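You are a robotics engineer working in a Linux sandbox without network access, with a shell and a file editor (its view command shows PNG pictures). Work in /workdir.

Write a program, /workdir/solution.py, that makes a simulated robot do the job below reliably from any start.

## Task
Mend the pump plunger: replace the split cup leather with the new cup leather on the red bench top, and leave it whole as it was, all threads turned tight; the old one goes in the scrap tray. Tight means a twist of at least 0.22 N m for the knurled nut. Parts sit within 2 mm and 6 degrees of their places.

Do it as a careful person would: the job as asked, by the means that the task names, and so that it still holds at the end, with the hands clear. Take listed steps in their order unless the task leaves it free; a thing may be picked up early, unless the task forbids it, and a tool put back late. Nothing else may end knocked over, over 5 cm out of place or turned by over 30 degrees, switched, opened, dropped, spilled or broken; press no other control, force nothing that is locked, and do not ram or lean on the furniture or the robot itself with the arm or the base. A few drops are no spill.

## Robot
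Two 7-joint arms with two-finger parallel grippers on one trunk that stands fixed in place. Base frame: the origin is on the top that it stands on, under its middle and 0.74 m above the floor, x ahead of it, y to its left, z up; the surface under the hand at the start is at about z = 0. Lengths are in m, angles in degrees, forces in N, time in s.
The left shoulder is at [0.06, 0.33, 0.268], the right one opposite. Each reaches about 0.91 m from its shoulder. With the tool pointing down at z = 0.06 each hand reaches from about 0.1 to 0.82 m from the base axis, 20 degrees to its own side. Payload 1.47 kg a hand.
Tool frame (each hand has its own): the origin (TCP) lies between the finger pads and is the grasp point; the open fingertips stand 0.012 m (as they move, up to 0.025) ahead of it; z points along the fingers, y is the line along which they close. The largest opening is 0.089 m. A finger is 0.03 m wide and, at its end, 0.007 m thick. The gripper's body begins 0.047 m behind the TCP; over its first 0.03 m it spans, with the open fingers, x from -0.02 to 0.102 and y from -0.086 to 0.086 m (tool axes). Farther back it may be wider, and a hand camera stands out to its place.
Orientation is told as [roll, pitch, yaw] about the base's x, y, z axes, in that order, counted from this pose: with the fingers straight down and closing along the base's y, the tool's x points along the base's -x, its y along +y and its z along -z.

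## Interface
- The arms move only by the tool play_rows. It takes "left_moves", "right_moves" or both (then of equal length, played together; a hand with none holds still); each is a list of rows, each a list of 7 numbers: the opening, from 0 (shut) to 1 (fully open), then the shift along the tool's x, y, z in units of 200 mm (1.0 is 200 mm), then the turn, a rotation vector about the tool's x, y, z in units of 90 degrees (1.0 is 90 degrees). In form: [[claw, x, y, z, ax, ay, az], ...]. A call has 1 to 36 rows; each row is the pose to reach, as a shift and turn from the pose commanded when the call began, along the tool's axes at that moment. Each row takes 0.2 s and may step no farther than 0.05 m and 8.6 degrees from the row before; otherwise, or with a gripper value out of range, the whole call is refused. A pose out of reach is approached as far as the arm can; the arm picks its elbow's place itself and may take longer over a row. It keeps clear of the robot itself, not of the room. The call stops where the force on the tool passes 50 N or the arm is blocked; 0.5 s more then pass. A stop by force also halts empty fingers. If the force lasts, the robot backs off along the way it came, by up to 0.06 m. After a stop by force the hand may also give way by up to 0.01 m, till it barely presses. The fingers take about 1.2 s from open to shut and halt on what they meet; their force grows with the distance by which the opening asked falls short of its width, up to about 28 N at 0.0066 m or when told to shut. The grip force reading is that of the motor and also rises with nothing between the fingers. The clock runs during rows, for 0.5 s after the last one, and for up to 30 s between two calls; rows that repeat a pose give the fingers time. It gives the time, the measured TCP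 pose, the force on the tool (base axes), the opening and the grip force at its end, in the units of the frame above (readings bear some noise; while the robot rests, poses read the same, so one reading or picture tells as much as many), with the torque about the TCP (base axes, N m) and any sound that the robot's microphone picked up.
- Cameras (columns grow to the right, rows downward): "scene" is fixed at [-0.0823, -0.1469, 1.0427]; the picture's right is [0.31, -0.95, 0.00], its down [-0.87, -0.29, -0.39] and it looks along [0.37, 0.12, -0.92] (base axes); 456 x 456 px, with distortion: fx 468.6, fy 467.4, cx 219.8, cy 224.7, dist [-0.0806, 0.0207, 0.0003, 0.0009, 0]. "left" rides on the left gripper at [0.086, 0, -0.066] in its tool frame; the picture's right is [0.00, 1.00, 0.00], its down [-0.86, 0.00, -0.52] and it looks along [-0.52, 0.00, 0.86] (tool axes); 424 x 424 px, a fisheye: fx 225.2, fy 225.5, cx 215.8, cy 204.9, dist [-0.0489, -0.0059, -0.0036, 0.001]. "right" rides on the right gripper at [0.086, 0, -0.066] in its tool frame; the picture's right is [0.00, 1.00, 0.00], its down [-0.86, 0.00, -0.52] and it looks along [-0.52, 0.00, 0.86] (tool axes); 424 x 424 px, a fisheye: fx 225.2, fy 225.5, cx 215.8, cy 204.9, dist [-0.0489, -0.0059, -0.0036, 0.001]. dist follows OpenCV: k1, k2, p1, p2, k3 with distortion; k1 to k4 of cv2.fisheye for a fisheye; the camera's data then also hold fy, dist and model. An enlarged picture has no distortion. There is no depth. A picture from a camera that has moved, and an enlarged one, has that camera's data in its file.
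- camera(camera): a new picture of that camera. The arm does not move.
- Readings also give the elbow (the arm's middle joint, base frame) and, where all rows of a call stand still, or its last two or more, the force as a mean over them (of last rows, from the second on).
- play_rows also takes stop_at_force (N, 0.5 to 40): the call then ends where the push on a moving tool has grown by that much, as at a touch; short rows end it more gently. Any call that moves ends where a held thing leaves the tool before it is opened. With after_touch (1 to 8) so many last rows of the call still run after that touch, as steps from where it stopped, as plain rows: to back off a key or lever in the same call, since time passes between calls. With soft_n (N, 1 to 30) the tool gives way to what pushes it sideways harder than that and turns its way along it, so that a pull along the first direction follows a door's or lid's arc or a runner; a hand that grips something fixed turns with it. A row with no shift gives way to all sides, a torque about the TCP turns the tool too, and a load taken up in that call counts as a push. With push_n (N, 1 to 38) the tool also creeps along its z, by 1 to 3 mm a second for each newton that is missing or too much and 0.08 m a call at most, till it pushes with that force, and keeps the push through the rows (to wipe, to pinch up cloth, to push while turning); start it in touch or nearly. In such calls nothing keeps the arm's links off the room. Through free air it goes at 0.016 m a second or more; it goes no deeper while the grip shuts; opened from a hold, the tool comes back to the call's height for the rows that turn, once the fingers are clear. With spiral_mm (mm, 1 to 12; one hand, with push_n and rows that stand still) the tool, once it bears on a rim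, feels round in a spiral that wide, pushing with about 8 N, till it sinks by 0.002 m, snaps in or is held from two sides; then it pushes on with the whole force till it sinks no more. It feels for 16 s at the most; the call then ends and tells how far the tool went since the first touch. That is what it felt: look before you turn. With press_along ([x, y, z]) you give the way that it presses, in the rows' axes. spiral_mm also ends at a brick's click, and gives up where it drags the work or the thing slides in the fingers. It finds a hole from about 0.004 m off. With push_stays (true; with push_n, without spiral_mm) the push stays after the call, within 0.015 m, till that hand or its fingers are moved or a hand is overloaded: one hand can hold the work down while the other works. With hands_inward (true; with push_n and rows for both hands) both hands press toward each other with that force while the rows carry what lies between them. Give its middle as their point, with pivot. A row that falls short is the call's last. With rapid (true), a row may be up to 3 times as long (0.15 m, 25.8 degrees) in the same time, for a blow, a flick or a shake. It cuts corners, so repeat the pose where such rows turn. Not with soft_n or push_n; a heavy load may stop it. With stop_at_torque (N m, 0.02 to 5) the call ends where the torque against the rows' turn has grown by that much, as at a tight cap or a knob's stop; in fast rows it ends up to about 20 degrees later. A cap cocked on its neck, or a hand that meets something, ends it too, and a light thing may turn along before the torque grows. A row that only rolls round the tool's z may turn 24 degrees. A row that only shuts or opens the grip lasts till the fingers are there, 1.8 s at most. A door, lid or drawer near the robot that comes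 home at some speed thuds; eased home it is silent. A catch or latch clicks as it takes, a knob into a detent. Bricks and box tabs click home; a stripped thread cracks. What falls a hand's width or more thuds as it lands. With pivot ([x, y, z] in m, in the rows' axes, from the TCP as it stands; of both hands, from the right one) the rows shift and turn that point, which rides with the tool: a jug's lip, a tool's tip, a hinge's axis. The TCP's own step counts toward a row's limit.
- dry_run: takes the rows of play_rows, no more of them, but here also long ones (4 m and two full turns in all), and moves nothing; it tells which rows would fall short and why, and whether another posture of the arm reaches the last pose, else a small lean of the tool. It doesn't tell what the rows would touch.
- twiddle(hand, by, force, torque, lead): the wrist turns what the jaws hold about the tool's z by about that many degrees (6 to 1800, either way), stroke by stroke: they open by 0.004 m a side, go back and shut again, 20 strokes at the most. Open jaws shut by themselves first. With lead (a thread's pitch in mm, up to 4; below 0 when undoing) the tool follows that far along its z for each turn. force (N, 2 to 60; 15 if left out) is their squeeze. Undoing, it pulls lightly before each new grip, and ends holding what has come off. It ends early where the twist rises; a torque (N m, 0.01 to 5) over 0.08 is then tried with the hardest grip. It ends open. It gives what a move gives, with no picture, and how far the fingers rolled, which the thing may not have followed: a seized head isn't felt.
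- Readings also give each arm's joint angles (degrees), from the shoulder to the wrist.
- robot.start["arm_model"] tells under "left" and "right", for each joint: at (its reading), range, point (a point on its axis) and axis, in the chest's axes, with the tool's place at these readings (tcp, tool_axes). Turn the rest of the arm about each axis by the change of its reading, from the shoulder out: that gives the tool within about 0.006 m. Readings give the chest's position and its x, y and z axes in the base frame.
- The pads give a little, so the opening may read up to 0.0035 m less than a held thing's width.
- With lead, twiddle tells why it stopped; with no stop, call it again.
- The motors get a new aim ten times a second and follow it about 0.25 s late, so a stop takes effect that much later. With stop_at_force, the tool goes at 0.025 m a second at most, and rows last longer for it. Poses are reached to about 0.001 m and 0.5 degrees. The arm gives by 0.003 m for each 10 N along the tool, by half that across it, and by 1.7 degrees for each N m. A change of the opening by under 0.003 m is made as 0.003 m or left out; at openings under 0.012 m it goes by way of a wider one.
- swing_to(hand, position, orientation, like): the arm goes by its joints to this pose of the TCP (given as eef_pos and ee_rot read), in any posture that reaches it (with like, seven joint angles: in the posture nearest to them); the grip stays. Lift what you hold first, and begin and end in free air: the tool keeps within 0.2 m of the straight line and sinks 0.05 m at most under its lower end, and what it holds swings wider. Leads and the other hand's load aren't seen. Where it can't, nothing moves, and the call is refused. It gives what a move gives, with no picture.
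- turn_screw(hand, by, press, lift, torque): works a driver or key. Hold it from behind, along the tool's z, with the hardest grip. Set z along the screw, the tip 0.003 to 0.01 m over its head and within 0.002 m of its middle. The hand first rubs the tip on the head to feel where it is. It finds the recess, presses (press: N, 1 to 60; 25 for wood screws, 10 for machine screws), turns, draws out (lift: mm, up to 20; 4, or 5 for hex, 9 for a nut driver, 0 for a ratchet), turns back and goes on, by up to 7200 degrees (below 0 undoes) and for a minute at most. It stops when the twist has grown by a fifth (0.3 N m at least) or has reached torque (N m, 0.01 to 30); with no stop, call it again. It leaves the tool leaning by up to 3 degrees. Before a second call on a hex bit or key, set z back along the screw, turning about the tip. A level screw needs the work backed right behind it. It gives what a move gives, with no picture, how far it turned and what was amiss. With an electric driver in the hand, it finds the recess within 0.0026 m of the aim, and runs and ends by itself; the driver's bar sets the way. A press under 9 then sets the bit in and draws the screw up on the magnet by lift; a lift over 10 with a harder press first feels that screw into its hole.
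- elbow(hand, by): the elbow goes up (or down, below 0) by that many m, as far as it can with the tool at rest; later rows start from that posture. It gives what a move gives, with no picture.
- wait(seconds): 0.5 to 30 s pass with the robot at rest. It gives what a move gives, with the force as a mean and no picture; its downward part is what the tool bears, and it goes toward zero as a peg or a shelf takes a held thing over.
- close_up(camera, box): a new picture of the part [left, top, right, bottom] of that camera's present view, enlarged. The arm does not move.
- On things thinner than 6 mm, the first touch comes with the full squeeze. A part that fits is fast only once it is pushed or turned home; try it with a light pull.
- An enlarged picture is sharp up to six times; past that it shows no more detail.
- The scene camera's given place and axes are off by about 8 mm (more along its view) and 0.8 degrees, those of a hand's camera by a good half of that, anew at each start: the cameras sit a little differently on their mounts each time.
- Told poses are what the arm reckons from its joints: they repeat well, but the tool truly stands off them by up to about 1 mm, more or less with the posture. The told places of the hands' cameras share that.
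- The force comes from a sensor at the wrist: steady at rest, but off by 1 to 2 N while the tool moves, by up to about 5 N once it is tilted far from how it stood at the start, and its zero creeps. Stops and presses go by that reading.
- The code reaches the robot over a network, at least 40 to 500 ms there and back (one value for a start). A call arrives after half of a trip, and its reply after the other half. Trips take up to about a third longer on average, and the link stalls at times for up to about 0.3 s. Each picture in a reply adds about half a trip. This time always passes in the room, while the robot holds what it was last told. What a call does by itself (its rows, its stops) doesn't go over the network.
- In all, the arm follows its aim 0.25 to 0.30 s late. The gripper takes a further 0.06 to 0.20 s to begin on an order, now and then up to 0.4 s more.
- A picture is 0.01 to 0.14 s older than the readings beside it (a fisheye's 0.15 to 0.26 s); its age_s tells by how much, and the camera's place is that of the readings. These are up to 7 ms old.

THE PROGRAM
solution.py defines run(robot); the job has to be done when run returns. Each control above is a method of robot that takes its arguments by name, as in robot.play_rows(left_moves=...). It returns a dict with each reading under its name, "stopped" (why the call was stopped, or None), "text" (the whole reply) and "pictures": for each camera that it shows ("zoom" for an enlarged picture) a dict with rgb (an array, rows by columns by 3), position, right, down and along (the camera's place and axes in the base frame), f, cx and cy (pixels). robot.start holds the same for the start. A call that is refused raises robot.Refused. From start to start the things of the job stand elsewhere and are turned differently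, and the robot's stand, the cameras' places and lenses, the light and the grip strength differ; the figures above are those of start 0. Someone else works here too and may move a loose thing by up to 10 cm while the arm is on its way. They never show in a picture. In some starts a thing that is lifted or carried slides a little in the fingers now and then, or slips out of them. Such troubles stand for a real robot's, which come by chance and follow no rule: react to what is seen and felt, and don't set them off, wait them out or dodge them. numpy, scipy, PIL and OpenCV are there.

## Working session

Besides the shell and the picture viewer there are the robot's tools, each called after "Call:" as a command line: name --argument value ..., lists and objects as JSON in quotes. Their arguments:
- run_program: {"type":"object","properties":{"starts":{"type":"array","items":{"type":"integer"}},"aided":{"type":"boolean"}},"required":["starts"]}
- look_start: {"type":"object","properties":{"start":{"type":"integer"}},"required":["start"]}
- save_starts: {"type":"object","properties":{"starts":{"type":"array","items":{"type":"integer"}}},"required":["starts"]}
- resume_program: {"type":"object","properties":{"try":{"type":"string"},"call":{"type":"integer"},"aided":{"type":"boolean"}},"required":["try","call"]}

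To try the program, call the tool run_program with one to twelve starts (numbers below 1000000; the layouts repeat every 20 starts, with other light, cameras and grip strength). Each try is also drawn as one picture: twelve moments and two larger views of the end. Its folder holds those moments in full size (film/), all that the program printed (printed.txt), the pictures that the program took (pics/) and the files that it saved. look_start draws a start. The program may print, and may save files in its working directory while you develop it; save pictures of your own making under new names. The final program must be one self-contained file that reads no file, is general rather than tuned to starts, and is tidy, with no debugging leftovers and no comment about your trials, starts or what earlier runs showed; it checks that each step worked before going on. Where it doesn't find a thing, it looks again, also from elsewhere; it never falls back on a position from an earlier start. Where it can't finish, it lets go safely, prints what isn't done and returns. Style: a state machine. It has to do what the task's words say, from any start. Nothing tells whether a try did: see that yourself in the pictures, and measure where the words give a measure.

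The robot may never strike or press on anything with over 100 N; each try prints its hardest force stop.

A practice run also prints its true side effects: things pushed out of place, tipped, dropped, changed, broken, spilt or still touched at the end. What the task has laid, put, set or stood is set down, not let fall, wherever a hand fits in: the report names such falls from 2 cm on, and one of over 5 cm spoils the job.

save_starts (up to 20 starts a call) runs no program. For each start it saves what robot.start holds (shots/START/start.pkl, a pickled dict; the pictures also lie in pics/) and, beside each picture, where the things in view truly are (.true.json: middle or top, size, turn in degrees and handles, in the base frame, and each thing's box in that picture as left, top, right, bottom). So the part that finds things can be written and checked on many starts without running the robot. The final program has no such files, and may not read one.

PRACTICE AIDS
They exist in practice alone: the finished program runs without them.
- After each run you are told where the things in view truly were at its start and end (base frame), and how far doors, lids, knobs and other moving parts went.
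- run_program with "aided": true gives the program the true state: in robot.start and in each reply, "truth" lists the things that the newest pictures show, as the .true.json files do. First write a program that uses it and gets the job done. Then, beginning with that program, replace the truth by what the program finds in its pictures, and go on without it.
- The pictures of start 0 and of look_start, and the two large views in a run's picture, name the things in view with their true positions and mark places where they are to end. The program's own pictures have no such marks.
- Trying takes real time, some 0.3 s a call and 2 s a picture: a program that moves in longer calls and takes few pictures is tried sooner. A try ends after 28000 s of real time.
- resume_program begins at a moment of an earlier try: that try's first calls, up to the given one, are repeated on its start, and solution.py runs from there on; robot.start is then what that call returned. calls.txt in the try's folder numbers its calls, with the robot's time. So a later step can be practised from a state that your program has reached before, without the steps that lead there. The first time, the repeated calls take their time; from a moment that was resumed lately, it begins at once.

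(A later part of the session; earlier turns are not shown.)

Call:
run_program --starts '[41002,41023,41049,41071,41094,41115,41137,41158,41160,41186,41207,41236]'

```text
start 41002: the program ran to its end; ended at 528 s after 292 calls; force stops 0; side effects: none; picture: runs/032_start41002/film.png
truly, at the start (base frame, m): cup leather middle [0.271, 0.262, 0.008], turned -90.0 degrees; brass spacer middle [0.403, 0.234, 0.085], turned -135.0 degrees; cup leather middle [0.403, 0.234, 0.094], turned -135.0 degrees; iron follower middle [0.403, 0.234, 0.109], turned -135.0 degrees; fibre washer middle [0.403, 0.234, 0.119], turned -135.0 degrees; knurled nut middle [0.403, 0.234, 0.129], turned -135.0 degrees; split cup leather middle [0.403, 0.234, 0.064], turned -135.0 degrees; plunger scrap top [0.269, 0.085, 0.004], turned -135.0 degrees; plunger leaflet middle [0.575, 0.071, 0.133], turned -133.0 degrees; scrap tray middle [0.269, 0.085, 0.014], turned -135.0 degrees
truly, at the end (base frame, m): cup leather middle [0.403, 0.233, 0.064], turned -38.0 degrees; brass spacer middle [0.403, 0.234, 0.085], turned -137.0 degrees; cup leather middle [0.403, 0.234, 0.094], turned -138.0 degrees; iron follower middle [0.403, 0.234, 0.109], turned -139.0 degrees; fibre washer middle [0.404, 0.234, 0.119], turned -139.0 degrees; knurled nut middle [0.403, 0.234, 0.129], turned 18.0 degrees; split cup leather middle [0.269, 0.08, 0.012], turned -170.0 degrees; plunger scrap top [0.269, 0.085, 0.004], turned -135.0 degrees; plunger leaflet middle [0.575, 0.071, 0.133], turned -133.0 degrees; scrap tray middle [0.269, 0.085, 0.014], turned -135.0 degrees
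The plunger is mended.

start 41023: the program ran to its end; ended at 579 s after 313 calls; force stops 0; side effects: none; picture: runs/032_start41023/film.png
truly, at the start (base frame, m): cup leather middle [0.193, 0.142, 0.008], turned -172.0 degrees; brass spacer middle [0.17, 0.0, 0.085], turned -90.0 degrees; cup leather middle [0.17, 0.0, 0.094], turned -90.0 degrees; iron follower middle [0.17, 0.0, 0.109], turned -90.0 degrees; fibre washer middle [0.17, 0.0, 0.119], turned -90.0 degrees; knurled nut middle [0.17, 0.0, 0.129], turned -90.0 degrees; split cup leather middle [0.17, 0.0, 0.064], turned -90.0 degrees; plunger scrap top [0.18, -0.2, 0.004], turned -90.0 degrees; plunger leaflet middle [0.49, 0.012, 0.133], turned -105.0 degrees; scrap tray middle [0.18, -0.2, 0.014], turned -90.0 degrees
truly, at the end (base frame, m): cup leather middle [0.17, 0.0, 0.064], turned 165.0 degrees; brass spacer middle [0.17, 0.0, 0.085], turned -92.0 degrees; cup leather middle [0.17, 0.0, 0.094], turned -93.0 degrees; iron follower middle [0.171, 0.0, 0.109], turned -93.0 degrees; fibre washer middle [0.17, 0.0, 0.119], turned -114.0 degrees; knurled nut middle [0.17, 0.0, 0.129], turned 68.0 degrees; split cup leather middle [0.181, -0.198, 0.012], turned -114.0 degrees; plunger scrap top [0.18, -0.2, 0.004], turned -90.0 degrees; scrap tray middle [0.18, -0.2, 0.014], turned -90.0 degrees; plunger leaflet middle [0.49, 0.012, 0.133], turned -105.0 degrees
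The plunger is mended.

start 41049: the program ran to its end; ended at 636 s after 365 calls; force stops 0; side effects: none; picture: runs/032_start41049/film.png
truly, at the start (base frame, m): cup leather middle [0.149, 0.081, 0.008], turned -130.0 degrees; brass spacer middle [0.262, -0.092, 0.085], turned -45.0 degrees; cup leather middle [0.262, -0.092, 0.094], turned -45.0 degrees; iron follower middle [0.262, -0.092, 0.109], turned -45.0 degrees; fibre washer middle [0.262, -0.092, 0.119], turned -45.0 degrees; knurled nut middle [0.262, -0.092, 0.129], turned -45.0 degrees; split cup leather middle [0.262, -0.092, 0.064], turned -45.0 degrees; plunger scrap top [0.41, -0.226, 0.004], turned -45.0 degrees; plunger leaflet middle [0.462, 0.025, 0.133], turned -55.0 degrees; scrap tray middle [0.41, -0.226, 0.014], turned -45.0 degrees
truly, at the end (base frame, m): cup leather middle [0.262, -0.092, 0.064], turned -149.0 degrees; brass spacer middle [0.262, -0.092, 0.085], turned -48.0 degrees; cup leather middle [0.261, -0.092, 0.094], turned -49.0 degrees; iron follower middle [0.262, -0.092, 0.109], turned -50.0 degrees; fibre washer middle [0.262, -0.091, 0.119], turned -1.0 degrees; knurled nut middle [0.262, -0.092, 0.129], turned 108.0 degrees; split cup leather middle [0.41, -0.225, 0.012], turned -58.0 degrees; plunger scrap top [0.41, -0.226, 0.004], turned -45.0 degrees; plunger leaflet middle [0.462, 0.025, 0.133], turned -55.0 degrees; scrap tray middle [0.41, -0.226, 0.014], turned -45.0 degrees
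The fibre washer left the fingers.
The plunger is mended.

start 41071: the program ran to its end; ended at 614 s after 334 calls; force stops 0; side effects: none; picture: runs/032_start41071/film.png
truly, at the start (base frame, m): cup leather middle [0.173, 0.289, 0.008], turned -62.0 degrees; brass spacer middle [0.22, 0.05, 0.085], turned -90.0 degrees; cup leather middle [0.22, 0.05, 0.094], turned -90.0 degrees; iron follower middle [0.22, 0.05, 0.109], turned -90.0 degrees; fibre washer middle [0.22, 0.05, 0.119], turned -90.0 degrees; knurled nut middle [0.22, 0.05, 0.129], turned -90.0 degrees; split cup leather middle [0.22, 0.05, 0.064], turned -90.0 degrees; plunger scrap top [0.23, -0.15, 0.004], turned -90.0 degrees; plunger leaflet middle [0.51, 0.078, 0.133], turned -104.0 degrees
truly, at the end (base frame, m): cup leather middle [0.22, 0.05, 0.064], turned 26.0 degrees; brass spacer middle [0.22, 0.05, 0.085], turned -92.0 degrees; cup leather middle [0.22, 0.05, 0.094], turned 86.0 degrees; iron follower middle [0.221, 0.05, 0.109], turned -94.0 degrees; fibre washer middle [0.22, 0.05, 0.119], turned -95.0 degrees; knurled nut middle [0.22, 0.05, 0.129], turned 55.0 degrees; split cup leather middle [0.23, -0.152, 0.012], turned -151.0 degrees; plunger scrap top [0.23, -0.15, 0.004], turned -90.0 degrees; scrap tray middle [0.23, -0.15, 0.014], turned -90.0 degrees; plunger leaflet middle [0.51, 0.078, 0.133], turned -104.0 degrees
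The cup leather left the fingers.
The brass spacer left the fingers.
The plunger is mended.

start 41094: the program ran to its end; ended at 664 s after 322 calls; force stops 0; side effects: none; picture: runs/032_start41094/film.png
truly, at the start (base frame, m): cup leather middle [0.252, 0.153, 0.008], turned 45.0 degrees; brass spacer middle [0.27, -0.1, 0.085], turned -90.0 degrees; cup leather middle [0.27, -0.1, 0.094], turned -90.0 degrees; iron follower middle [0.27, -0.1, 0.109], turned -90.0 degrees; fibre washer middle [0.27, -0.1, 0.119], turned -90.0 degrees; knurled nut middle [0.27, -0.1, 0.129], turned -90.0 degrees; split cup leather middle [0.27, -0.1, 0.064], turned -90.0 degrees; plunger scrap top [0.28, -0.3, 0.004], turned -90.0 degrees; plunger leaflet middle [0.545, 0.023, 0.133], turned -73.0 degrees; scrap tray middle [0.28, -0.3, 0.014], turned -90.0 degrees
truly, at the end (base frame, m): cup leather middle [0.27, -0.1, 0.064], turned 22.0 degrees; brass spacer middle [0.27, -0.1, 0.085], turned -102.0 degrees; cup leather middle [0.27, -0.1, 0.094], turned -89.0 degrees; iron follower middle [0.27, -0.1, 0.109], turned 91.0 degrees; fibre washer middle [0.27, -0.1, 0.119], turned -94.0 degrees; knurled nut middle [0.27, -0.1, 0.129], turned 63.0 degrees; split cup leather middle [0.281, -0.306, 0.012], turned -141.0 degrees; plunger scrap top [0.28, -0.3, 0.004], turned -90.0 degrees; scrap tray middle [0.28, -0.3, 0.014], turned -90.0 degrees; plunger leaflet middle [0.545, 0.023, 0.133], turned -73.0 degrees
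The iron follower left the fingers.
The plunger is mended.

start 41115: the program ran to its end; ended at 590 s after 334 calls; force stops 0; side effects: none; picture: runs/032_start41115/film.png
truly, at the start (base frame, m): cup leather middle [0.222, 0.086, 0.008], turned -128.0 degrees; brass spacer middle [0.27, -0.1, 0.085], turned -90.0 degrees; cup leather middle [0.27, -0.1, 0.094], turned -90.0 degrees; iron follower middle [0.27, -0.1, 0.109], turned -90.0 degrees; fibre washer middle [0.27, -0.1, 0.119], turned -90.0 degrees; knurled nut middle [0.27, -0.1, 0.129], turned -90.0 degrees; split cup leather middle [0.27, -0.1, 0.064], turned -90.0 degrees; plunger scrap top [0.28, -0.3, 0.004], turned -90.0 degrees; plunger leaflet middle [0.496, -0.123, 0.133], turned -99.0 degrees; scrap tray middle [0.28, -0.3, 0.014], turned -90.0 degrees
truly, at the end (base frame, m): cup leather middle [0.27, -0.1, 0.064], turned -110.0 degrees; brass spacer middle [0.27, -0.1, 0.085], turned -93.0 degrees; cup leather middle [0.271, -0.1, 0.094], turned -113.0 degrees; iron follower middle [0.27, -0.099, 0.109], turned -124.0 degrees; fibre washer middle [0.271, -0.1, 0.119], turned -95.0 degrees; knurled nut middle [0.27, -0.1, 0.129], turned 62.0 degrees; split cup leather middle [0.278, -0.297, 0.012], turned -139.0 degrees; plunger scrap top [0.28, -0.3, 0.004], turned -90.0 degrees; plunger leaflet middle [0.496, -0.123, 0.133], turned -99.0 degrees; scrap tray middle [0.28, -0.3, 0.014], turned -90.0 degrees
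The plunger is mended.

start 41137: the program ran to its end; ended at 767 s after 353 calls; force stops 0; side effects: none; picture: runs/032_start41137/film.png
truly, at the start (base frame, m): cup leather middle [0.312, -0.06, 0.008], turned -161.0 degrees; brass spacer middle [0.22, -0.05, 0.085], turned -90.0 degrees; cup leather middle [0.22, -0.05, 0.094], turned -90.0 degrees; iron follower middle [0.22, -0.05, 0.109], turned -90.0 degrees; fibre washer middle [0.22, -0.05, 0.119], turned -90.0 degrees; knurled nut middle [0.22, -0.05, 0.129], turned -90.0 degrees; split cup leather middle [0.22, -0.05, 0.064], turned -90.0 degrees; plunger scrap top [0.23, -0.25, 0.004], turned -90.0 degrees; plunger leaflet middle [0.516, 0.01, 0.133], turned -84.0 degrees; scrap tray middle [0.23, -0.25, 0.014], turned -90.0 degrees
truly, at the end (base frame, m): cup leather middle [0.22, -0.05, 0.064], turned -109.0 degrees; brass spacer middle [0.22, -0.05, 0.085], turned -91.0 degrees; cup leather middle [0.221, -0.05, 0.094], turned -93.0 degrees; iron follower middle [0.22, -0.049, 0.109], turned -94.0 degrees; fibre washer middle [0.221, -0.049, 0.119], turned -96.0 degrees; knurled nut middle [0.22, -0.05, 0.129], turned 49.0 degrees; split cup leather middle [0.229, -0.249, 0.012], turned -95.0 degrees; plunger scrap top [0.23, -0.25, 0.004], turned -90.0 degrees; scrap tray middle [0.23, -0.25, 0.014], turned -90.0 degrees; plunger leaflet middle [0.516, 0.01, 0.133], turned -84.0 degrees
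SCRAP was hindered: a pose is out of reach
The plunger is mended.

start 41158: the program ran to its end; ended at 612 s after 328 calls; force stops 0; side effects: none; picture: runs/032_start41158/film.png
truly, at the start (base frame, m): cup leather middle [0.225, 0.262, 0.008], turned 61.0 degrees; brass spacer middle [0.22, 0.1, 0.085], turned -90.0 degrees; cup leather middle [0.22, 0.1, 0.094], turned -90.0 degrees; iron follower middle [0.22, 0.1, 0.109], turned -90.0 degrees; fibre washer middle [0.22, 0.1, 0.119], turned -90.0 degrees; knurled nut middle [0.22, 0.1, 0.129], turned -90.0 degrees; split cup leather middle [0.22, 0.1, 0.064], turned -90.0 degrees; plunger scrap top [0.23, -0.1, 0.004], turned -90.0 degrees; plunger leaflet middle [0.528, 0.278, 0.133], turned -101.0 degrees; scrap tray middle [0.23, -0.1, 0.014], turned -90.0 degrees
truly, at the end (base frame, m): cup leather middle [0.22, 0.1, 0.064], turned 26.0 degrees; brass spacer middle [0.22, 0.1, 0.085], turned -17.0 degrees; cup leather middle [0.22, 0.099, 0.094], turned -102.0 degrees; iron follower middle [0.22, 0.1, 0.109], turned -83.0 degrees; fibre washer middle [0.221, 0.099, 0.119], turned -95.0 degrees; knurled nut middle [0.22, 0.1, 0.129], turned 69.0 degrees; split cup leather middle [0.233, -0.099, 0.012], turned -53.0 degrees; plunger scrap top [0.23, -0.1, 0.004], turned -90.0 degrees; scrap tray middle [0.23, -0.1, 0.014], turned -90.0 degrees; plunger leaflet middle [0.528, 0.278, 0.133], turned -101.0 degrees
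The plunger is mended.

start 41160: the program ran to its end; ended at 567 s after 315 calls; force stops 0; side effects: none; picture: runs/032_start41160/film.png
truly, at the start (base frame, m): cup leather middle [0.078, 0.111, 0.008], turned 87.0 degrees; brass spacer middle [0.22, -0.05, 0.085], turned -90.0 degrees; cup leather middle [0.22, -0.05, 0.094], turned -90.0 degrees; iron follower middle [0.22, -0.05, 0.109], turned -90.0 degrees; fibre washer middle [0.22, -0.05, 0.119], turned -90.0 degrees; knurled nut middle [0.22, -0.05, 0.129], turned -90.0 degrees; split cup leather middle [0.22, -0.05, 0.064], turned -90.0 degrees; plunger scrap top [0.23, -0.25, 0.004], turned -90.0 degrees; plunger leaflet middle [0.501, 0.054, 0.133], turned -97.0 degrees; scrap tray middle [0.23, -0.25, 0.014], turned -90.0 degrees
truly, at the end (base frame, m): cup leather middle [0.22, -0.05, 0.064], turned 111.0 degrees; brass spacer middle [0.22, -0.05, 0.085], turned -91.0 degrees; cup leather middle [0.221, -0.05, 0.094], turned -92.0 degrees; iron follower middle [0.22, -0.049, 0.109], turned -93.0 degrees; fibre washer middle [0.22, -0.049, 0.119], turned -94.0 degrees; knurled nut middle [0.22, -0.05, 0.129], turned 51.0 degrees; split cup leather middle [0.232, -0.249, 0.012], turned -144.0 degrees; plunger scrap top [0.23, -0.25, 0.004], turned -90.0 degrees; scrap tray middle [0.23, -0.25, 0.014], turned -90.0 degrees; plunger leaflet middle [0.501, 0.054, 0.133], turned -97.0 degrees
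The plunger is mended.

start 41186: the program ran to its end; ended at 705 s after 322 calls; force stops 0; side effects: none; picture: runs/032_start41186/film.png
truly, at the start (base frame, m): cup leather middle [0.221, 0.094, 0.008], turned -147.0 degrees; brass spacer middle [0.27, -0.1, 0.085], turned -90.0 degrees; cup leather middle [0.27, -0.1, 0.094], turned -90.0 degrees; iron follower middle [0.27, -0.1, 0.109], turned -90.0 degrees; fibre washer middle [0.27, -0.1, 0.119], turned -90.0 degrees; knurled nut middle [0.27, -0.1, 0.129], turned -90.0 degrees; split cup leather middle [0.27, -0.1, 0.064], turned -90.0 degrees; plunger scrap top [0.28, -0.3, 0.004], turned -90.0 degrees; plunger leaflet middle [0.522, 0.047, 0.133], turned -106.0 degrees; scrap tray middle [0.28, -0.3, 0.014], turned -90.0 degrees
truly, at the end (base frame, m): cup leather middle [0.27, -0.1, 0.064], turned -168.0 degrees; brass spacer middle [0.271, -0.1, 0.085], turned -93.0 degrees; cup leather middle [0.27, -0.1, 0.094], turned -93.0 degrees; iron follower middle [0.271, -0.1, 0.109], turned -94.0 degrees; fibre washer middle [0.27, -0.099, 0.119], turned -95.0 degrees; knurled nut middle [0.27, -0.1, 0.129], turned 62.0 degrees; split cup leather middle [0.281, -0.3, 0.012], turned -140.0 degrees; plunger scrap top [0.28, -0.3, 0.004], turned -90.0 degrees; scrap tray middle [0.28, -0.3, 0.014], turned -90.0 degrees; plunger leaflet middle [0.522, 0.047, 0.133], turned -106.0 degrees
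The plunger is mended.

start 41207: the program ran to its end; ended at 632 s after 326 calls; force stops 0; side effects: none; picture: runs/032_start41207/film.png
truly, at the start (base frame, m): cup leather middle [0.112, 0.073, 0.008], turned -53.0 degrees; brass spacer middle [0.22, 0.0, 0.085], turned -90.0 degrees; cup leather middle [0.22, 0.0, 0.094], turned -90.0 degrees; iron follower middle [0.22, 0.0, 0.109], turned -90.0 degrees; fibre washer middle [0.22, 0.0, 0.119], turned -90.0 degrees; knurled nut middle [0.22, 0.0, 0.129], turned -90.0 degrees; split cup leather middle [0.22, 0.0, 0.064], turned -90.0 degrees; plunger scrap top [0.23, -0.2, 0.004], turned -90.0 degrees; plunger leaflet middle [0.512, 0.159, 0.133], turned -90.0 degrees; scrap tray middle [0.23, -0.2, 0.014], turned -90.0 degrees
truly, at the end (base frame, m): cup leather middle [0.22, 0.0, 0.064], turned -52.0 degrees; brass spacer middle [0.22, 0.0, 0.085], turned -56.0 degrees; cup leather middle [0.22, 0.0, 0.094], turned -93.0 degrees; iron follower middle [0.22, 0.0, 0.109], turned -94.0 degrees; fibre washer middle [0.221, 0.0, 0.119], turned -155.0 degrees; knurled nut middle [0.22, 0.0, 0.129], turned 54.0 degrees; split cup leather middle [0.23, -0.198, 0.012], turned -156.0 degrees; plunger scrap top [0.23, -0.2, 0.004], turned -90.0 degrees; scrap tray middle [0.23, -0.2, 0.014], turned -90.0 degrees; plunger leaflet middle [0.512, 0.159, 0.133], turned -90.0 degrees
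The plunger is mended.

start 41236: the program ran to its end; ended at 754 s after 354 calls; force stops 0; side effects: none; picture: runs/032_start41236/film.png
truly, at the start (base frame, m): cup leather middle [0.203, 0.236, 0.008], turned -39.0 degrees; brass spacer middle [0.262, 0.092, 0.085], turned -135.0 degrees; cup leather middle [0.262, 0.092, 0.094], turned -135.0 degrees; iron follower middle [0.262, 0.092, 0.109], turned -135.0 degrees; fibre washer middle [0.262, 0.092, 0.119], turned -135.0 degrees; knurled nut middle [0.262, 0.092, 0.129], turned -135.0 degrees; split cup leather middle [0.262, 0.092, 0.064], turned -135.0 degrees; plunger scrap top [0.127, -0.057, 0.004], turned -135.0 degrees; plunger leaflet middle [0.548, 0.005, 0.133], turned -150.0 degrees
truly, at the end (base frame, m): cup leather middle [0.262, 0.092, 0.064], turned 29.0 degrees; brass spacer middle [0.262, 0.092, 0.085], turned -137.0 degrees; cup leather middle [0.262, 0.092, 0.094], turned -86.0 degrees; iron follower middle [0.262, 0.092, 0.109], turned -139.0 degrees; fibre washer middle [0.262, 0.092, 0.119], turned -141.0 degrees; knurled nut middle [0.262, 0.092, 0.129], turned 21.0 degrees; split cup leather middle [0.121, -0.056, 0.012], turned 148.0 degrees; plunger scrap top [0.127, -0.057, 0.004], turned -135.0 degrees; scrap tray middle [0.127, -0.057, 0.014], turned -135.0 degrees; plunger leaflet middle [0.548, 0.005, 0.133], turned -150.0 degrees
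FIT was hindered: a pose is out of reach
The plunger is mended.
```

```bash
cd /workdir && ls && wc -l src/*.py && cat build.sh && cat src/a_vision.py
```

```text
__pycache__
build.sh
col0.py
dev.py
devtail.py
fitstats.py
geo.py
hooks
lg.sh
mont.py
natslips.py
ortho0.py
pics
prof.py
prog.py
rp.py
runs
shots
slides.py
solution.py
src
src_v1
st.sh
start0
sub.py
surv0.py
surv1.py
t_cal.py
t_cal2.py
t_cal3.py
t_cam.py
t_fit.py
t_held.py
t_seat.py
t_state.py
t_survey.py
tmp
  483 src/a_vision.py
  290 src/b_arm.py
  888 src/c_job.py
 1661 total
#!/bin/bash
# ./build.sh [final | resume RUN CALL [hook.py]]
cd /workdir; cat src/a_vision.py src/b_arm.py src/c_job.py > prog.py
if [ "$1" = final ]; then cp prog.py solution.py; else cat prog.py devtail.py > solution.py; fi
if [ "$1" = resume ]; then python - <<PY >> solution.py
import pickle,zlib,base64
S=pickle.loads(zlib.decompress(open('runs/$2/states.pkl','rb').read()))
print('_RESUME=',base64.b64encode(zlib.compress(S[$3])))
PY
[ -n "$4" ] && cat $4 >> solution.py; fi
if [ "$1" = hook ]; then cat $2 >> solution.py; fi
python -c "import ast;ast.parse(open('solution.py').read())"; python -m pyflakes prog.py 2>/dev/null
"""Mends the pump plunger: the split cup leather is exchanged for the new one.

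The nut is undone and the parts above the split leather are parked on the bench.
The split leather goes into the scrap tray, the stack is rebuilt round the new
leather and the nut is turned tight. Everything is found with the hand cameras.
Lengths are in m and angles in degrees, unless a name or comment says otherwise.
"""
from dataclasses import dataclass, replace
from enum import Enum, auto
from functools import cached_property
from itertools import product

import cv2
import numpy as np
from scipy.fft import fft2, ifft2
from scipy.ndimage import map_coordinates
from scipy.optimize import least_squares
from scipy.spatial.transform import Rotation

MM = 0.001
UP = np.array([0.0, 0.0, 1.0])


# ---------------------------------------------------------------- the things

@dataclass(frozen=True)
class Lie:
    """How a round part lies: its middle, and its axis from foot to top."""
    middle: np.ndarray
    axis: np.ndarray

    @property
    def tilt(self):
        """How far it is from level, whichever way up."""
        return np.degrees(np.arccos(min(abs(self.axis[2]), 1)))

    @property
    def numbers(self):
        """Six numbers for fitting, in which a step of 1 is a mm or about a degree."""
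        return np.r_[self.middle / MM, np.degrees(self.axis)]

    @staticmethod
    def of(numbers):
        return Lie(numbers[:3] * MM, unit(numbers[3:]))

    def turned_over(self):
        return Lie(self.middle, -self.axis)

    def seen_from(self, pose):
        """The same in the tool frame."""
        return Lie((self.middle - pose.place) @ pose.axes, self.axis @ pose.axes)

    def carried_to(self, pose):
        """From the tool frame back to the base frame."""
        return Lie(pose.place + pose.axes @ self.middle, pose.axes @ self.axis)


@dataclass(frozen=True)
class Kind:
    """A round part. An edge is its radius and height over the foot, in mm, and the arc of it that shows."""
    name: str
    radius: float
    height: float
    hue: tuple              # log(R/G) and log(G/B), less those of the bench
    top_edges: tuple
    under_edges: tuple      # none, if it is the same either way up
    bore_foot: float = 0.0  # where its bore begins, over its foot

    def standing(self, place, foot=0.0):
        return Lie(np.r_[place[:2], foot + self.height / 2], UP)

    def settled(self, lie):
        """The same lie, but flat on the bench if it is about so; top up where that makes no difference."""
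        if lie.axis[2] < 0 and not self.under_edges:
            lie = lie.turned_over()
        if lie.tilt < 6 and abs(lie.middle[2] - self.height / 2) < 4 * MM:
            return Lie(self.standing(lie.middle).middle, np.sign(lie.axis[2]) * UP)
        return lie

    def half_height(self, axis):
        """From its middle down to its lowest point."""
        return self.height / 2 * abs(axis[2]) + self.radius * np.hypot(*axis[:2])

    def edges(self, view, lie):
        """The edges that show in this view, with their heights counted from the middle."""
        half = self.height / 2 / MM
        if lie.axis @ (view.position - lie.middle) > 0:
            return [(radius, height - half, arc) for radius, height, arc in self.top_edges]
        if self.under_edges:
            return [(radius, height - half, arc) for radius, height, arc in self.under_edges]
        return [(radius, half - height, arc) for radius, height, arc in self.top_edges]


LEATHER = Kind("cup leather", 27 * MM, 16 * MM, (0.18, 0.16),
               ((12.4, 16, "all"), (26.2, 15, "far"), (27, 0, "near"), (12.4, 13, "back")),
               ((27.3, 0, "all"), (25, 0, "near"), (23.4, 2, "back"), (13, 13, "near"), (13, 16, "back"),
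                (27, 14.5, "near")), 13 * MM)
SPLIT = replace(LEATHER, name="split cup leather", hue=(-0.10, -0.22))
SPACER = Kind("brass spacer", 22.5 * MM, 26 * MM, (0.04, 0.47),
              ((12.4, 26, "all"), (21, 26, "near"), (21.7, 25.3, "far"), (22.5, 0, "near")),
              ((13.7, 0, "all"), (12.4, 1.2, "back"), (22.5, 0, "all"), (22.5, 24.5, "near")))
FOLLOWER = Kind("iron follower", 25 * MM, 15 * MM, (-0.25, -0.30),
                ((12.4, 15, "all"), (16.5, 15, "near"), (25, 9, "sides"), (25, 9, "near"), (25, 0, "near")),
                ((13.7, 0, "all"), (12.4, 1.2, "back"), (25, 0, "all"), (25, 9, "near")))
WASHER = Kind("fibre washer", 21.5 * MM, 4 * MM, (0.55, -0.15),
              ((12.4, 4, "all"), (21.5, 4, "far"), (21.5, 0, "near"), (12.4, 0, "back")), ())
NUT = Kind("knurled nut", 20 * MM, 16 * MM, (0.04, 0.47), ((12.2, 16, "all"), (19, 16, "all")),
           ((13.4, 0, "all"), (12.4, 1.2, "back"), (17, 0, "all"), (19.3, 3, "near")))

# Angles round a part, counted from the side that faces the camera.
ARCS = {"all": np.arange(0, 360, 6), "near": np.arange(-60, 61, 4), "far": np.arange(108, 253, 4),
        "back": np.arange(144, 217, 6), "sides": np.r_[70:131:6, 230:291:6]}

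ROD_RADIUS, ROD_TOP, NUT_TOP = 0.011, 0.130, 0.137
TRAY_SIZE, TRAY_HEIGHT, TRAY_FLOOR = (0.13, 0.10), 0.028, 0.004
LEAFLET_WIDTH, LEAFLET_DEPTH, LEAFLET_HEIGHT, LEAFLET_LEAN = 0.42, 0.2, 0.27, 0.5


def direction(angle):
    return np.array([np.cos(np.radians(angle)), np.sin(np.radians(angle))])


def bearing(vector):
    return np.degrees(np.arctan2(vector[1], vector[0]))


def wrap(angle):
    return (angle + 180) % 360 - 180


def distance(a, b):
    """Between two places, as seen from above."""
    return float(np.hypot(a[0] - b[0], a[1] - b[1]))


def unit(vectors):
    return vectors / np.linalg.norm(vectors, axis=-1, keepdims=True)


# ---------------------------------------------------------------- pictures

CAMERA_PLACE = np.array([0.086, 0.0, -0.066])


class View:
    """A picture of a hand camera; mount corrects the camera's place on the tool."""

    def __init__(self, picture, tcp, tool_axes, mount, bench_hue=None):
        self.picture, self.tcp, self.tool_axes = picture, tcp, tool_axes
        self.remount(mount)
        self.rod = None
        self.bench_hue = bench_hue
        if bench_hue is None:
            bench = self.colours(Plan((0.25, 0), (0.17, 0.4), 8 * MM).points(0))
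            self.bench_hue = np.nanmedian(-np.diff(bench), axis=(0, 1))

    def remount(self, mount):
        told, tool = self.picture, self.tool_axes
        turn = tool @ Rotation.from_rotvec(mount[3:], degrees=True).as_matrix() @ tool.T
        self.position = self.tcp + tool @ (CAMERA_PLACE + mount[:3] * MM)
        self.axes = np.array([told["right"], told["down"], told["along"]]) @ turn.T

    def project(self, points):
        lens = self.picture
        x, y, z = np.moveaxis((points - self.position) @ self.axes.T, -1, 0)
        if lens.get("model") == "fisheye":
            off_axis = np.hypot(x, y) + 1e-9
            angle = np.minimum(np.arctan2(off_axis, z), 1.3)
            scale = angle * np.polyval([*lens["dist"][::-1], 1], angle ** 2) / off_axis
        else:
            scale = 1 / np.maximum(z, 1e-3)
        return np.stack([lens["cx"] + lens["f"] * x * scale,
                         lens["cy"] + lens.get("fy", lens["f"]) * y * scale], -1)

    def colours(self, points):
        """The logarithm of the colour at these places; NaN where the picture has none."""
        image = cv2.GaussianBlur(self.picture["rgb"].astype(np.float32), (0, 0), 0.6)
        image[image.max(-1) < 8] = np.nan
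        pixels = self.project(points).astype(np.float32)
        return np.log(4 + cv2.remap(image, pixels, None, cv2.INTER_LINEAR, borderValue=(np.nan,) * 3))

    def hues(self, points):
        """log(R/G) and log(G/B) at these places, less those of the bench; 0 where unseen."""
        return np.nan_to_num(-np.diff(self.colours(points)) - self.bench_hue)

    def shows(self, points):
        """For each point: whether the rod, if its place is known, leaves it in sight."""
        if self.rod is None:
            return np.ones(points.shape[:-1], bool)
        sight, to_rod = points - self.position, self.rod - self.position[:2]
        under_top = np.maximum((ROD_TOP - self.position[2]) / sight[..., 2], 0)
        share = np.clip(sight[..., :2] @ to_rod / (sight[..., :2] ** 2).sum(-1), under_top, 1)
        return (under_top >= 1) | (np.linalg.norm(share[..., None] * sight[..., :2] - to_rod, axis=-1) > ROD_RADIUS)

    def rays(self, pixels):
        """For an enlarged picture: the lines of sight of these pixels."""
        lens = self.picture
        slopes = (pixels - (lens["cx"], lens["cy"])) / (lens["f"], lens.get("fy", lens["f"]))
        return unit(slopes @ self.axes[:2] + self.axes[2])


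class Plan:
    """A grid over the bench: rows run along x, columns along y."""

    def __init__(self, centre, half_size, cell):
        self.cell = cell
        self.xy = np.stack(np.meshgrid(*[np.arange(c - h, c + h, cell) for c, h in zip(centre, half_size)],
                                       indexing="ij"), -1)

    def points(self, height):
        return np.dstack([self.xy, np.full(self.xy.shape[:2], height)])

    def offsets(self, reach):
        """The x and y of each cell of a filter kernel."""
        steps = np.arange(-int(reach / self.cell), int(reach / self.cell) + 1) * self.cell
        return np.meshgrid(steps, steps, indexing="ij")

    def peak(self, scores):
        index = np.unravel_index(np.argmax(scores), scores.shape)
        return float(scores[index]), self.xy[index]


def mean_over(values, region):
    """For each cell, the mean of the values under a kernel-shaped region round it."""
    return cv2.filter2D(np.float32(values), -1, np.float32(region / region.sum()), borderType=cv2.BORDER_CONSTANT)


def edge_field(image, blur):
    """For each pixel the doubled direction of its edge, as a complex number of size up to 1."""
    down, right = np.gradient(cv2.GaussianBlur(np.float32(image), (0, 0), blur), axis=(0, 1))
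    energy = (right ** 2 + down ** 2).sum(-1)
    return ((right + 1j * down) ** 2).sum(-1) / (energy + 5 * np.median(energy[energy > 0]))


# ---------------------------------------------------------------- finding things in wide pictures

def likeness(hues, kind):
    """How like the colour of such a part these hues are, from 0 to 1."""
    hue = np.array(kind.hue)
    along = hues @ hue / (hue @ hue)
    across = np.linalg.norm(hues - along[..., None] * hue, axis=-1) / np.linalg.norm(hue)
    return np.clip(1.5 * along, 0, 1) * np.clip(1.5 - 2 * across / np.maximum(along, 0.3), 0, 1)


def ring_scores(view, plan, kind, foot):
    """How much each cell looks like the middle of such a part, by its colour and its round edges."""
    points = plan.points(foot + kind.height)
    x, y = plan.offsets(kind.radius + 16 * MM)
    radius = np.hypot(x, y)
    alike = likeness(view.hues(points), kind)
    face = mean_over(alike, (radius > 13 * MM) & (radius < kind.radius - 2 * MM))
    around = mean_over(alike, (radius > kind.radius + 6 * MM) & (radius < kind.radius + 16 * MM))
    field = edge_field(np.nan_to_num(view.colours(points)), 0.8)
    outward = np.exp(2j * np.arctan2(x, y))
    rims = sum(np.exp(-0.5 * ((radius - rim) / plan.cell) ** 2) for rim in (12 * MM, kind.radius - MM))
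    kernel = outward * rims / rims.sum()
    roundness = sum(cv2.filter2D(np.float32(part(field)), -1, np.float32(part(kernel)))
                    for part in (np.real, np.imag))
    return np.clip(face - 0.6 * around, 0, 1) * np.clip(roundness, 0, 1)


def best_rectangle(plan, values, size, yaws, open_back=False):
    """The rectangle that best covers the high values and nothing more: score, middle and yaw."""
    margin = 0.025
    x, y = plan.offsets(np.hypot(*size) / 2 + 1.5 * margin)
    found = []
    for yaw in yaws:
        cos, sin = direction(yaw)
        u, v = x * cos + y * sin, y * cos - x * sin
        outside = np.maximum(abs(u) - size[0] / 2, abs(v) - size[1] / 2)
        border = (outside > 0) & (outside < margin) & ((u < 0) | (not open_back))
        found.append((*plan.peak(mean_over(values, outside <= 0) - mean_over(values, border)), yaw))
    return max(found, key=lambda rectangle: rectangle[0])


def find_plunger(views):
    plan = Plan((0.3, 0), (0.27, 0.45), 1.5 * MM)
    blurred = [cv2.dilate(ring_scores(view, plan, NUT, NUT_TOP - NUT.height), np.ones((5, 5))) for view in views]
    score, place = plan.peak(cv2.GaussianBlur(np.mean(np.sqrt(blurred), axis=0), (0, 0), 2))
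    return place if score > 0.25 else None


def find_tray(views, near=(0.3, 0), within=(0.35, 0.6)):
    """The tray's middle and the bearing of its long side."""
    plan = Plan(near, within, 3 * MM)
    hues = [view.hues(plan.points(0.7 * TRAY_HEIGHT)) for view in views]
    red = np.mean([np.clip((hue[..., 0] - 0.5 * hue[..., 1] - 0.1) / 0.15, 0, 1) for hue in hues], axis=0)
    score, place, yaw = best_rectangle(plan, red, TRAY_SIZE, range(0, 180, 3))
    return (place, yaw) if score > 0.6 else None


def find_leaflet(views, back):
    """The middle of the leaflet's foot and the bearing, roughly that of back, in which it leans."""
    plan, strip = Plan((0.47, 0), (0.31, 0.65), 5 * MM), 0.04
    paper = np.min([np.clip(-view.hues(plan.points(0))[..., 0] / 0.06 - 0.3, 0, 1) for view in views], axis=0)
    paper = cv2.morphologyEx(np.float32(paper), cv2.MORPH_CLOSE, np.ones((21, 21)))
    score, place, yaw = best_rectangle(plan, paper, (strip, LEAFLET_WIDTH), back + np.arange(-40, 41, 2), True)
    return (place - direction(yaw) * strip / 2, yaw) if score > 0.3 else None


def loose_candidates(view, kind, allowed, count=3):
    """The likeliest places of such a part on the bench, where allowed(points) holds."""
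    plan = Plan((0.27, 0), (0.4, 0.62), 2 * MM)
    scores = ring_scores(view, plan, kind, 0) * allowed(plan.points(kind.height))
    places = []
    for _ in range(count):
        score, place = plan.peak(scores)
        if score > 0.05:
            places.append(place)
        scores[np.linalg.norm(plan.xy - place, axis=-1) < 0.03] = 0
    return places


# ---------------------------------------------------------------- measuring parts in close-ups
# Here a pose is the six numbers of a Lie.

def outline(view, edges, pose):
    """The pixels of a part's edges and their normals, 0 where hidden, for one pose or an array of poses."""
    radius, height, angle = np.concatenate(
        [np.broadcast_arrays(r * MM, h * MM, np.radians(ARCS[arc])) for r, h, arc in edges], axis=1)[..., None]
    middle, axis = pose[..., None, :3] * MM, unit(pose[..., None, 3:])
    side = unit(np.cross(axis, view.position - middle))
    front = np.cross(side, axis)
    points = middle + height * axis + radius * (np.cos(angle) * front + np.sin(angle) * side)
    pixels = view.project(points)
    tangents = unit(view.project(points + 1e-4 * (np.cos(angle) * side - np.sin(angle) * front)) - pixels)
    return pixels, tangents[..., ::-1] * (1, -1) * view.shows(points)[..., None]


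def edge_template(normals):
    """What the edge field is multiplied by along an outline, so that a perfect match sums to 1."""
    doubled = (normals[..., 0] - 1j * normals[..., 1]) ** 2
    return doubled / np.maximum(abs(doubled).sum(-1, keepdims=True), 0.6 * doubled.shape[-1])


def edge_match(view, edges, poses, blur):
    """How well the picture's edges follow the outline, from 0 to 1, for each pose."""
    field = np.pad(edge_field(np.sqrt(view.picture["rgb"], dtype=np.float32), blur), 1)
    pixels, normals = outline(view, edges, poses)
    columns, rows = np.moveaxis(np.clip(np.rint(pixels).astype(int) + 1, 0, len(field) - 1), -1, 0)
    return (field[rows, columns] * edge_template(normals)).real.sum(-1)


def colour_match(view, kind, lie):
    """How like the part's colour the picture is within its outline, from 0 to 1."""
    side = unit(np.cross(lie.axis, view.position - lie.middle))
    ring = direction(ARCS["all"]).T @ (side, np.cross(side, lie.axis))
    points = lie.middle + (kind.radius - 4 * MM) * ring
    return float(np.average(likeness(view.hues(points[None])[0], kind), weights=view.shows(points) + 1e-6))


def nearest_edges(view, edges, pose, reach):
    """For each pixel of the outline: the strongest edge across it, its normal and its weight."""
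    image = cv2.GaussianBlur(np.sqrt(view.picture["rgb"], dtype=np.float32), (0, 0), 1.0)
    pixels, normals = outline(view, edges, pose)
    steps = np.arange(-reach - 1, reach + 1.01, 0.2)
    lines = (pixels[:, None, None] + steps[:, None, None] * normals[:, None, None]
             + np.arange(-3, 4, 1.5)[:, None] * (normals[:, ::-1] * (1, -1))[:, None, None])
    profile = np.stack([map_coordinates(image[..., k], [lines[..., 1], lines[..., 0]], order=1, mode="nearest")
                        for k in range(3)], -1).mean(2)
    strength = np.linalg.norm(profile[:, 6:] - profile[:, :-6], axis=-1)
    steps = steps[3:-3]
    peaks = (strength >= np.roll(strength, 1, 1)) & (strength >= np.roll(strength, -1, 1))
    peaks[:, [0, -1]] = False
    rating = peaks * np.sqrt(strength) * np.exp(-0.5 * (steps / reach) ** 2)
    best = rating.argmax(1)
    inside = ((pixels > 4) & (pixels < len(image) - 4)).all(1)
    weight = inside * np.clip(rating.max(1) / 0.6, 0, 1)
    return pixels + steps[best, None] * normals, normals, weight


def edge_errors(view, edges, pose, seen):
    pixels, normals, weight = seen
    return weight * ((outline(view, edges, pose)[0] - pixels) * normals).sum(1)


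def soften(errors, scale):
    """Errors reshaped so that their squares count for little far beyond the scale."""
    return np.sign(errors) * scale * np.sqrt(np.log1p((errors / scale) ** 2))


def fit_part(view, kind, lie, spread, shifts=(), tilts=()):
    """Measures a part that lies about so. Gives its lie and how well that matches the picture.

    Each of the shifts and tilts is a direction and the steps along it that are tried first."""
    edges, expected = kind.edges(view, lie), lie.numbers
    changes = [[step * np.r_[way, 0, 0, 0] for step in steps] for way, steps in shifts]
    changes += [[step * np.r_[0, 0, 0, way] for step in steps] for way, steps in tilts]
    candidates = expected + np.array(list(product(*changes))).sum(1)
    pose = candidates[np.argmax(edge_match(view, edges, candidates, 2.0))]
    for reach in (5, 3, 2):
        seen = nearest_edges(view, edges, pose, reach)
        pose = least_squares(
            lambda p: np.r_[soften(edge_errors(view, edges, p, seen), reach / 4), (p - expected) / spread],
            pose, max_nfev=12).x
    return Lie.of(pose), float(edge_match(view, edges, pose, 1.2))


def fit_level(view, kind, lie, within, depth=0):
    """Measures a level part, known to so many mm sideways and along the line of sight."""
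    steps, depths = np.arange(-within, within + 0.1), np.linspace(-depth, depth, 1 + 2 * (depth // 3))
    return fit_part(view, kind, lie, (30, 30, 0.2 + depth, 0.2, 0.2, 0.2),
                    (((1, 0, 0), steps), ((0, 1, 0), steps), (unit(lie.middle - view.position), depths)))


def fit_loose(view, kind, lie, within):
    """Measures a part whose place is known to so many mm, and its tilt roughly."""
    steps, sight = np.arange(-within, within + 0.1), unit(lie.middle - view.position)
    across = unit(np.cross(sight, lie.axis))
    return fit_part(view, kind, lie, (20, 20, 20, 10, 10, 10),
                    ((across, steps), (np.cross(sight, across), steps), (sight, (-6, 0, 6))),
                    ((across, (-6, 0, 6)), (np.cross(across, lie.axis), (-6, 0, 6))))


def fit_held(view, kind, lie):
    """Measures the part in the fingers, which may have slid or turned between them."""
    outward, closing, ahead = view.tool_axes.T
    return fit_part(view, kind, lie, (5, 5, 5, 2, 2, 2),
                    ((outward, range(-8, 9)), (closing, (-1, 0, 1)), (ahead, range(-11, 12))),
                    ((outward, range(-12, 13, 4)),))


def best_of(fits):
    """Of pairs of a lie and its match, the one that matches best."""
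    return max(fits, key=lambda fit: fit[1])


def unlike(fits, count):
    """Of pairs of a lie and its match, the best few that differ from each other."""
    kept = []
    for lie, match in sorted(fits, key=lambda fit: -fit[1]):
        if len(kept) < count and all(np.linalg.norm(lie.middle - other.middle) > 0.025 or lie.axis @ other.axis < 0.93
                                     for other, _ in kept):
            kept.append((lie, match))
    return kept


def sweep(view, kind, places, count=6):
    """The likeliest lies of a part anywhere in a close-up, at any tilt and as far off as one of the places."""
    image = np.sqrt(view.picture["rgb"], dtype=np.float32)[::2, ::2] / 2
    image += np.sqrt(view.picture["rgb"], dtype=np.float32)[1::2, 1::2] / 2
    size, padded = len(image), len(image) + 44
    spectrum = fft2(np.complex64(edge_field(image, 1.0)), (padded, padded))
    rays = view.rays(2 * np.stack(np.meshgrid(np.arange(size), np.arange(size)), -1) + 0.5)
    alike = np.float32(likeness(view.hues(view.position + rays), kind))
    ups = np.linspace(-1, 1, 420)
    axes = np.c_[np.sqrt(1 - ups ** 2)[:, None] * direction(137.5 * np.arange(len(ups))).T, ups]
    found = []
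    for place in places:
        away = np.linalg.norm(place - view.position)
        sight = (place - view.position) / away
        colour = cv2.GaussianBlur(alike, (0, 0), 0.3 * kind.radius / away * view.picture["f"])
        weight = np.clip(0.4 + 2 * colour, 0, 1)
        for axis in axes[(axes @ sight < -0.3) | (axes @ sight > (0.3 if kind.under_edges else 1))]:
            lie = Lie(place, axis)
            pixels, normals = outline(view, kind.edges(view, lie), lie.numbers)
            columns, rows = np.rint((pixels - view.project(place)) / 2).astype(int).T % padded
            template = np.zeros((padded, padded), np.complex64)
            np.add.at(template, (rows, columns), edge_template(normals).conj())
            scores = weight * ifft2(spectrum * fft2(template).conj()).real[:size, :size]
            ray = rays[np.unravel_index(scores.argmax(), scores.shape)]
            turn = Rotation.from_rotvec(np.cross(sight, ray))
            found.append((Lie(view.position + away * ray, turn.apply(axis)), scores.max()))
    return [lie for lie, _ in unlike(found, count)]


def calibrate(sightings, rod):
    """From close-ups of the nut, each with the edges seen in it: the camera's mount, the rod's place
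    and the typical error in pixels."""
    expected, spread = np.r_[np.zeros(6), rod / MM], np.array([5, 5, 5, 0.5, 0.5, 0.5, 5, 5])

    def errors(values):
        nut = NUT.standing(values[6:] * MM, NUT_TOP - NUT.height)
        for view, _ in sightings:
            view.remount(values[:6])
        return np.concatenate([edge_errors(view, NUT.edges(view, nut), nut.numbers, seen) for view, seen in sightings])

    unknowns = expected
    for scale in (100, 3, 1):
        unknowns = least_squares(
            lambda values: np.r_[0.3 * soften(errors(values), scale), (values - expected) / spread],
            unknowns, max_nfev=15).x
    return unknowns[:6], unknowns[6:] * MM, float(np.median(abs(errors(unknowns))))
```

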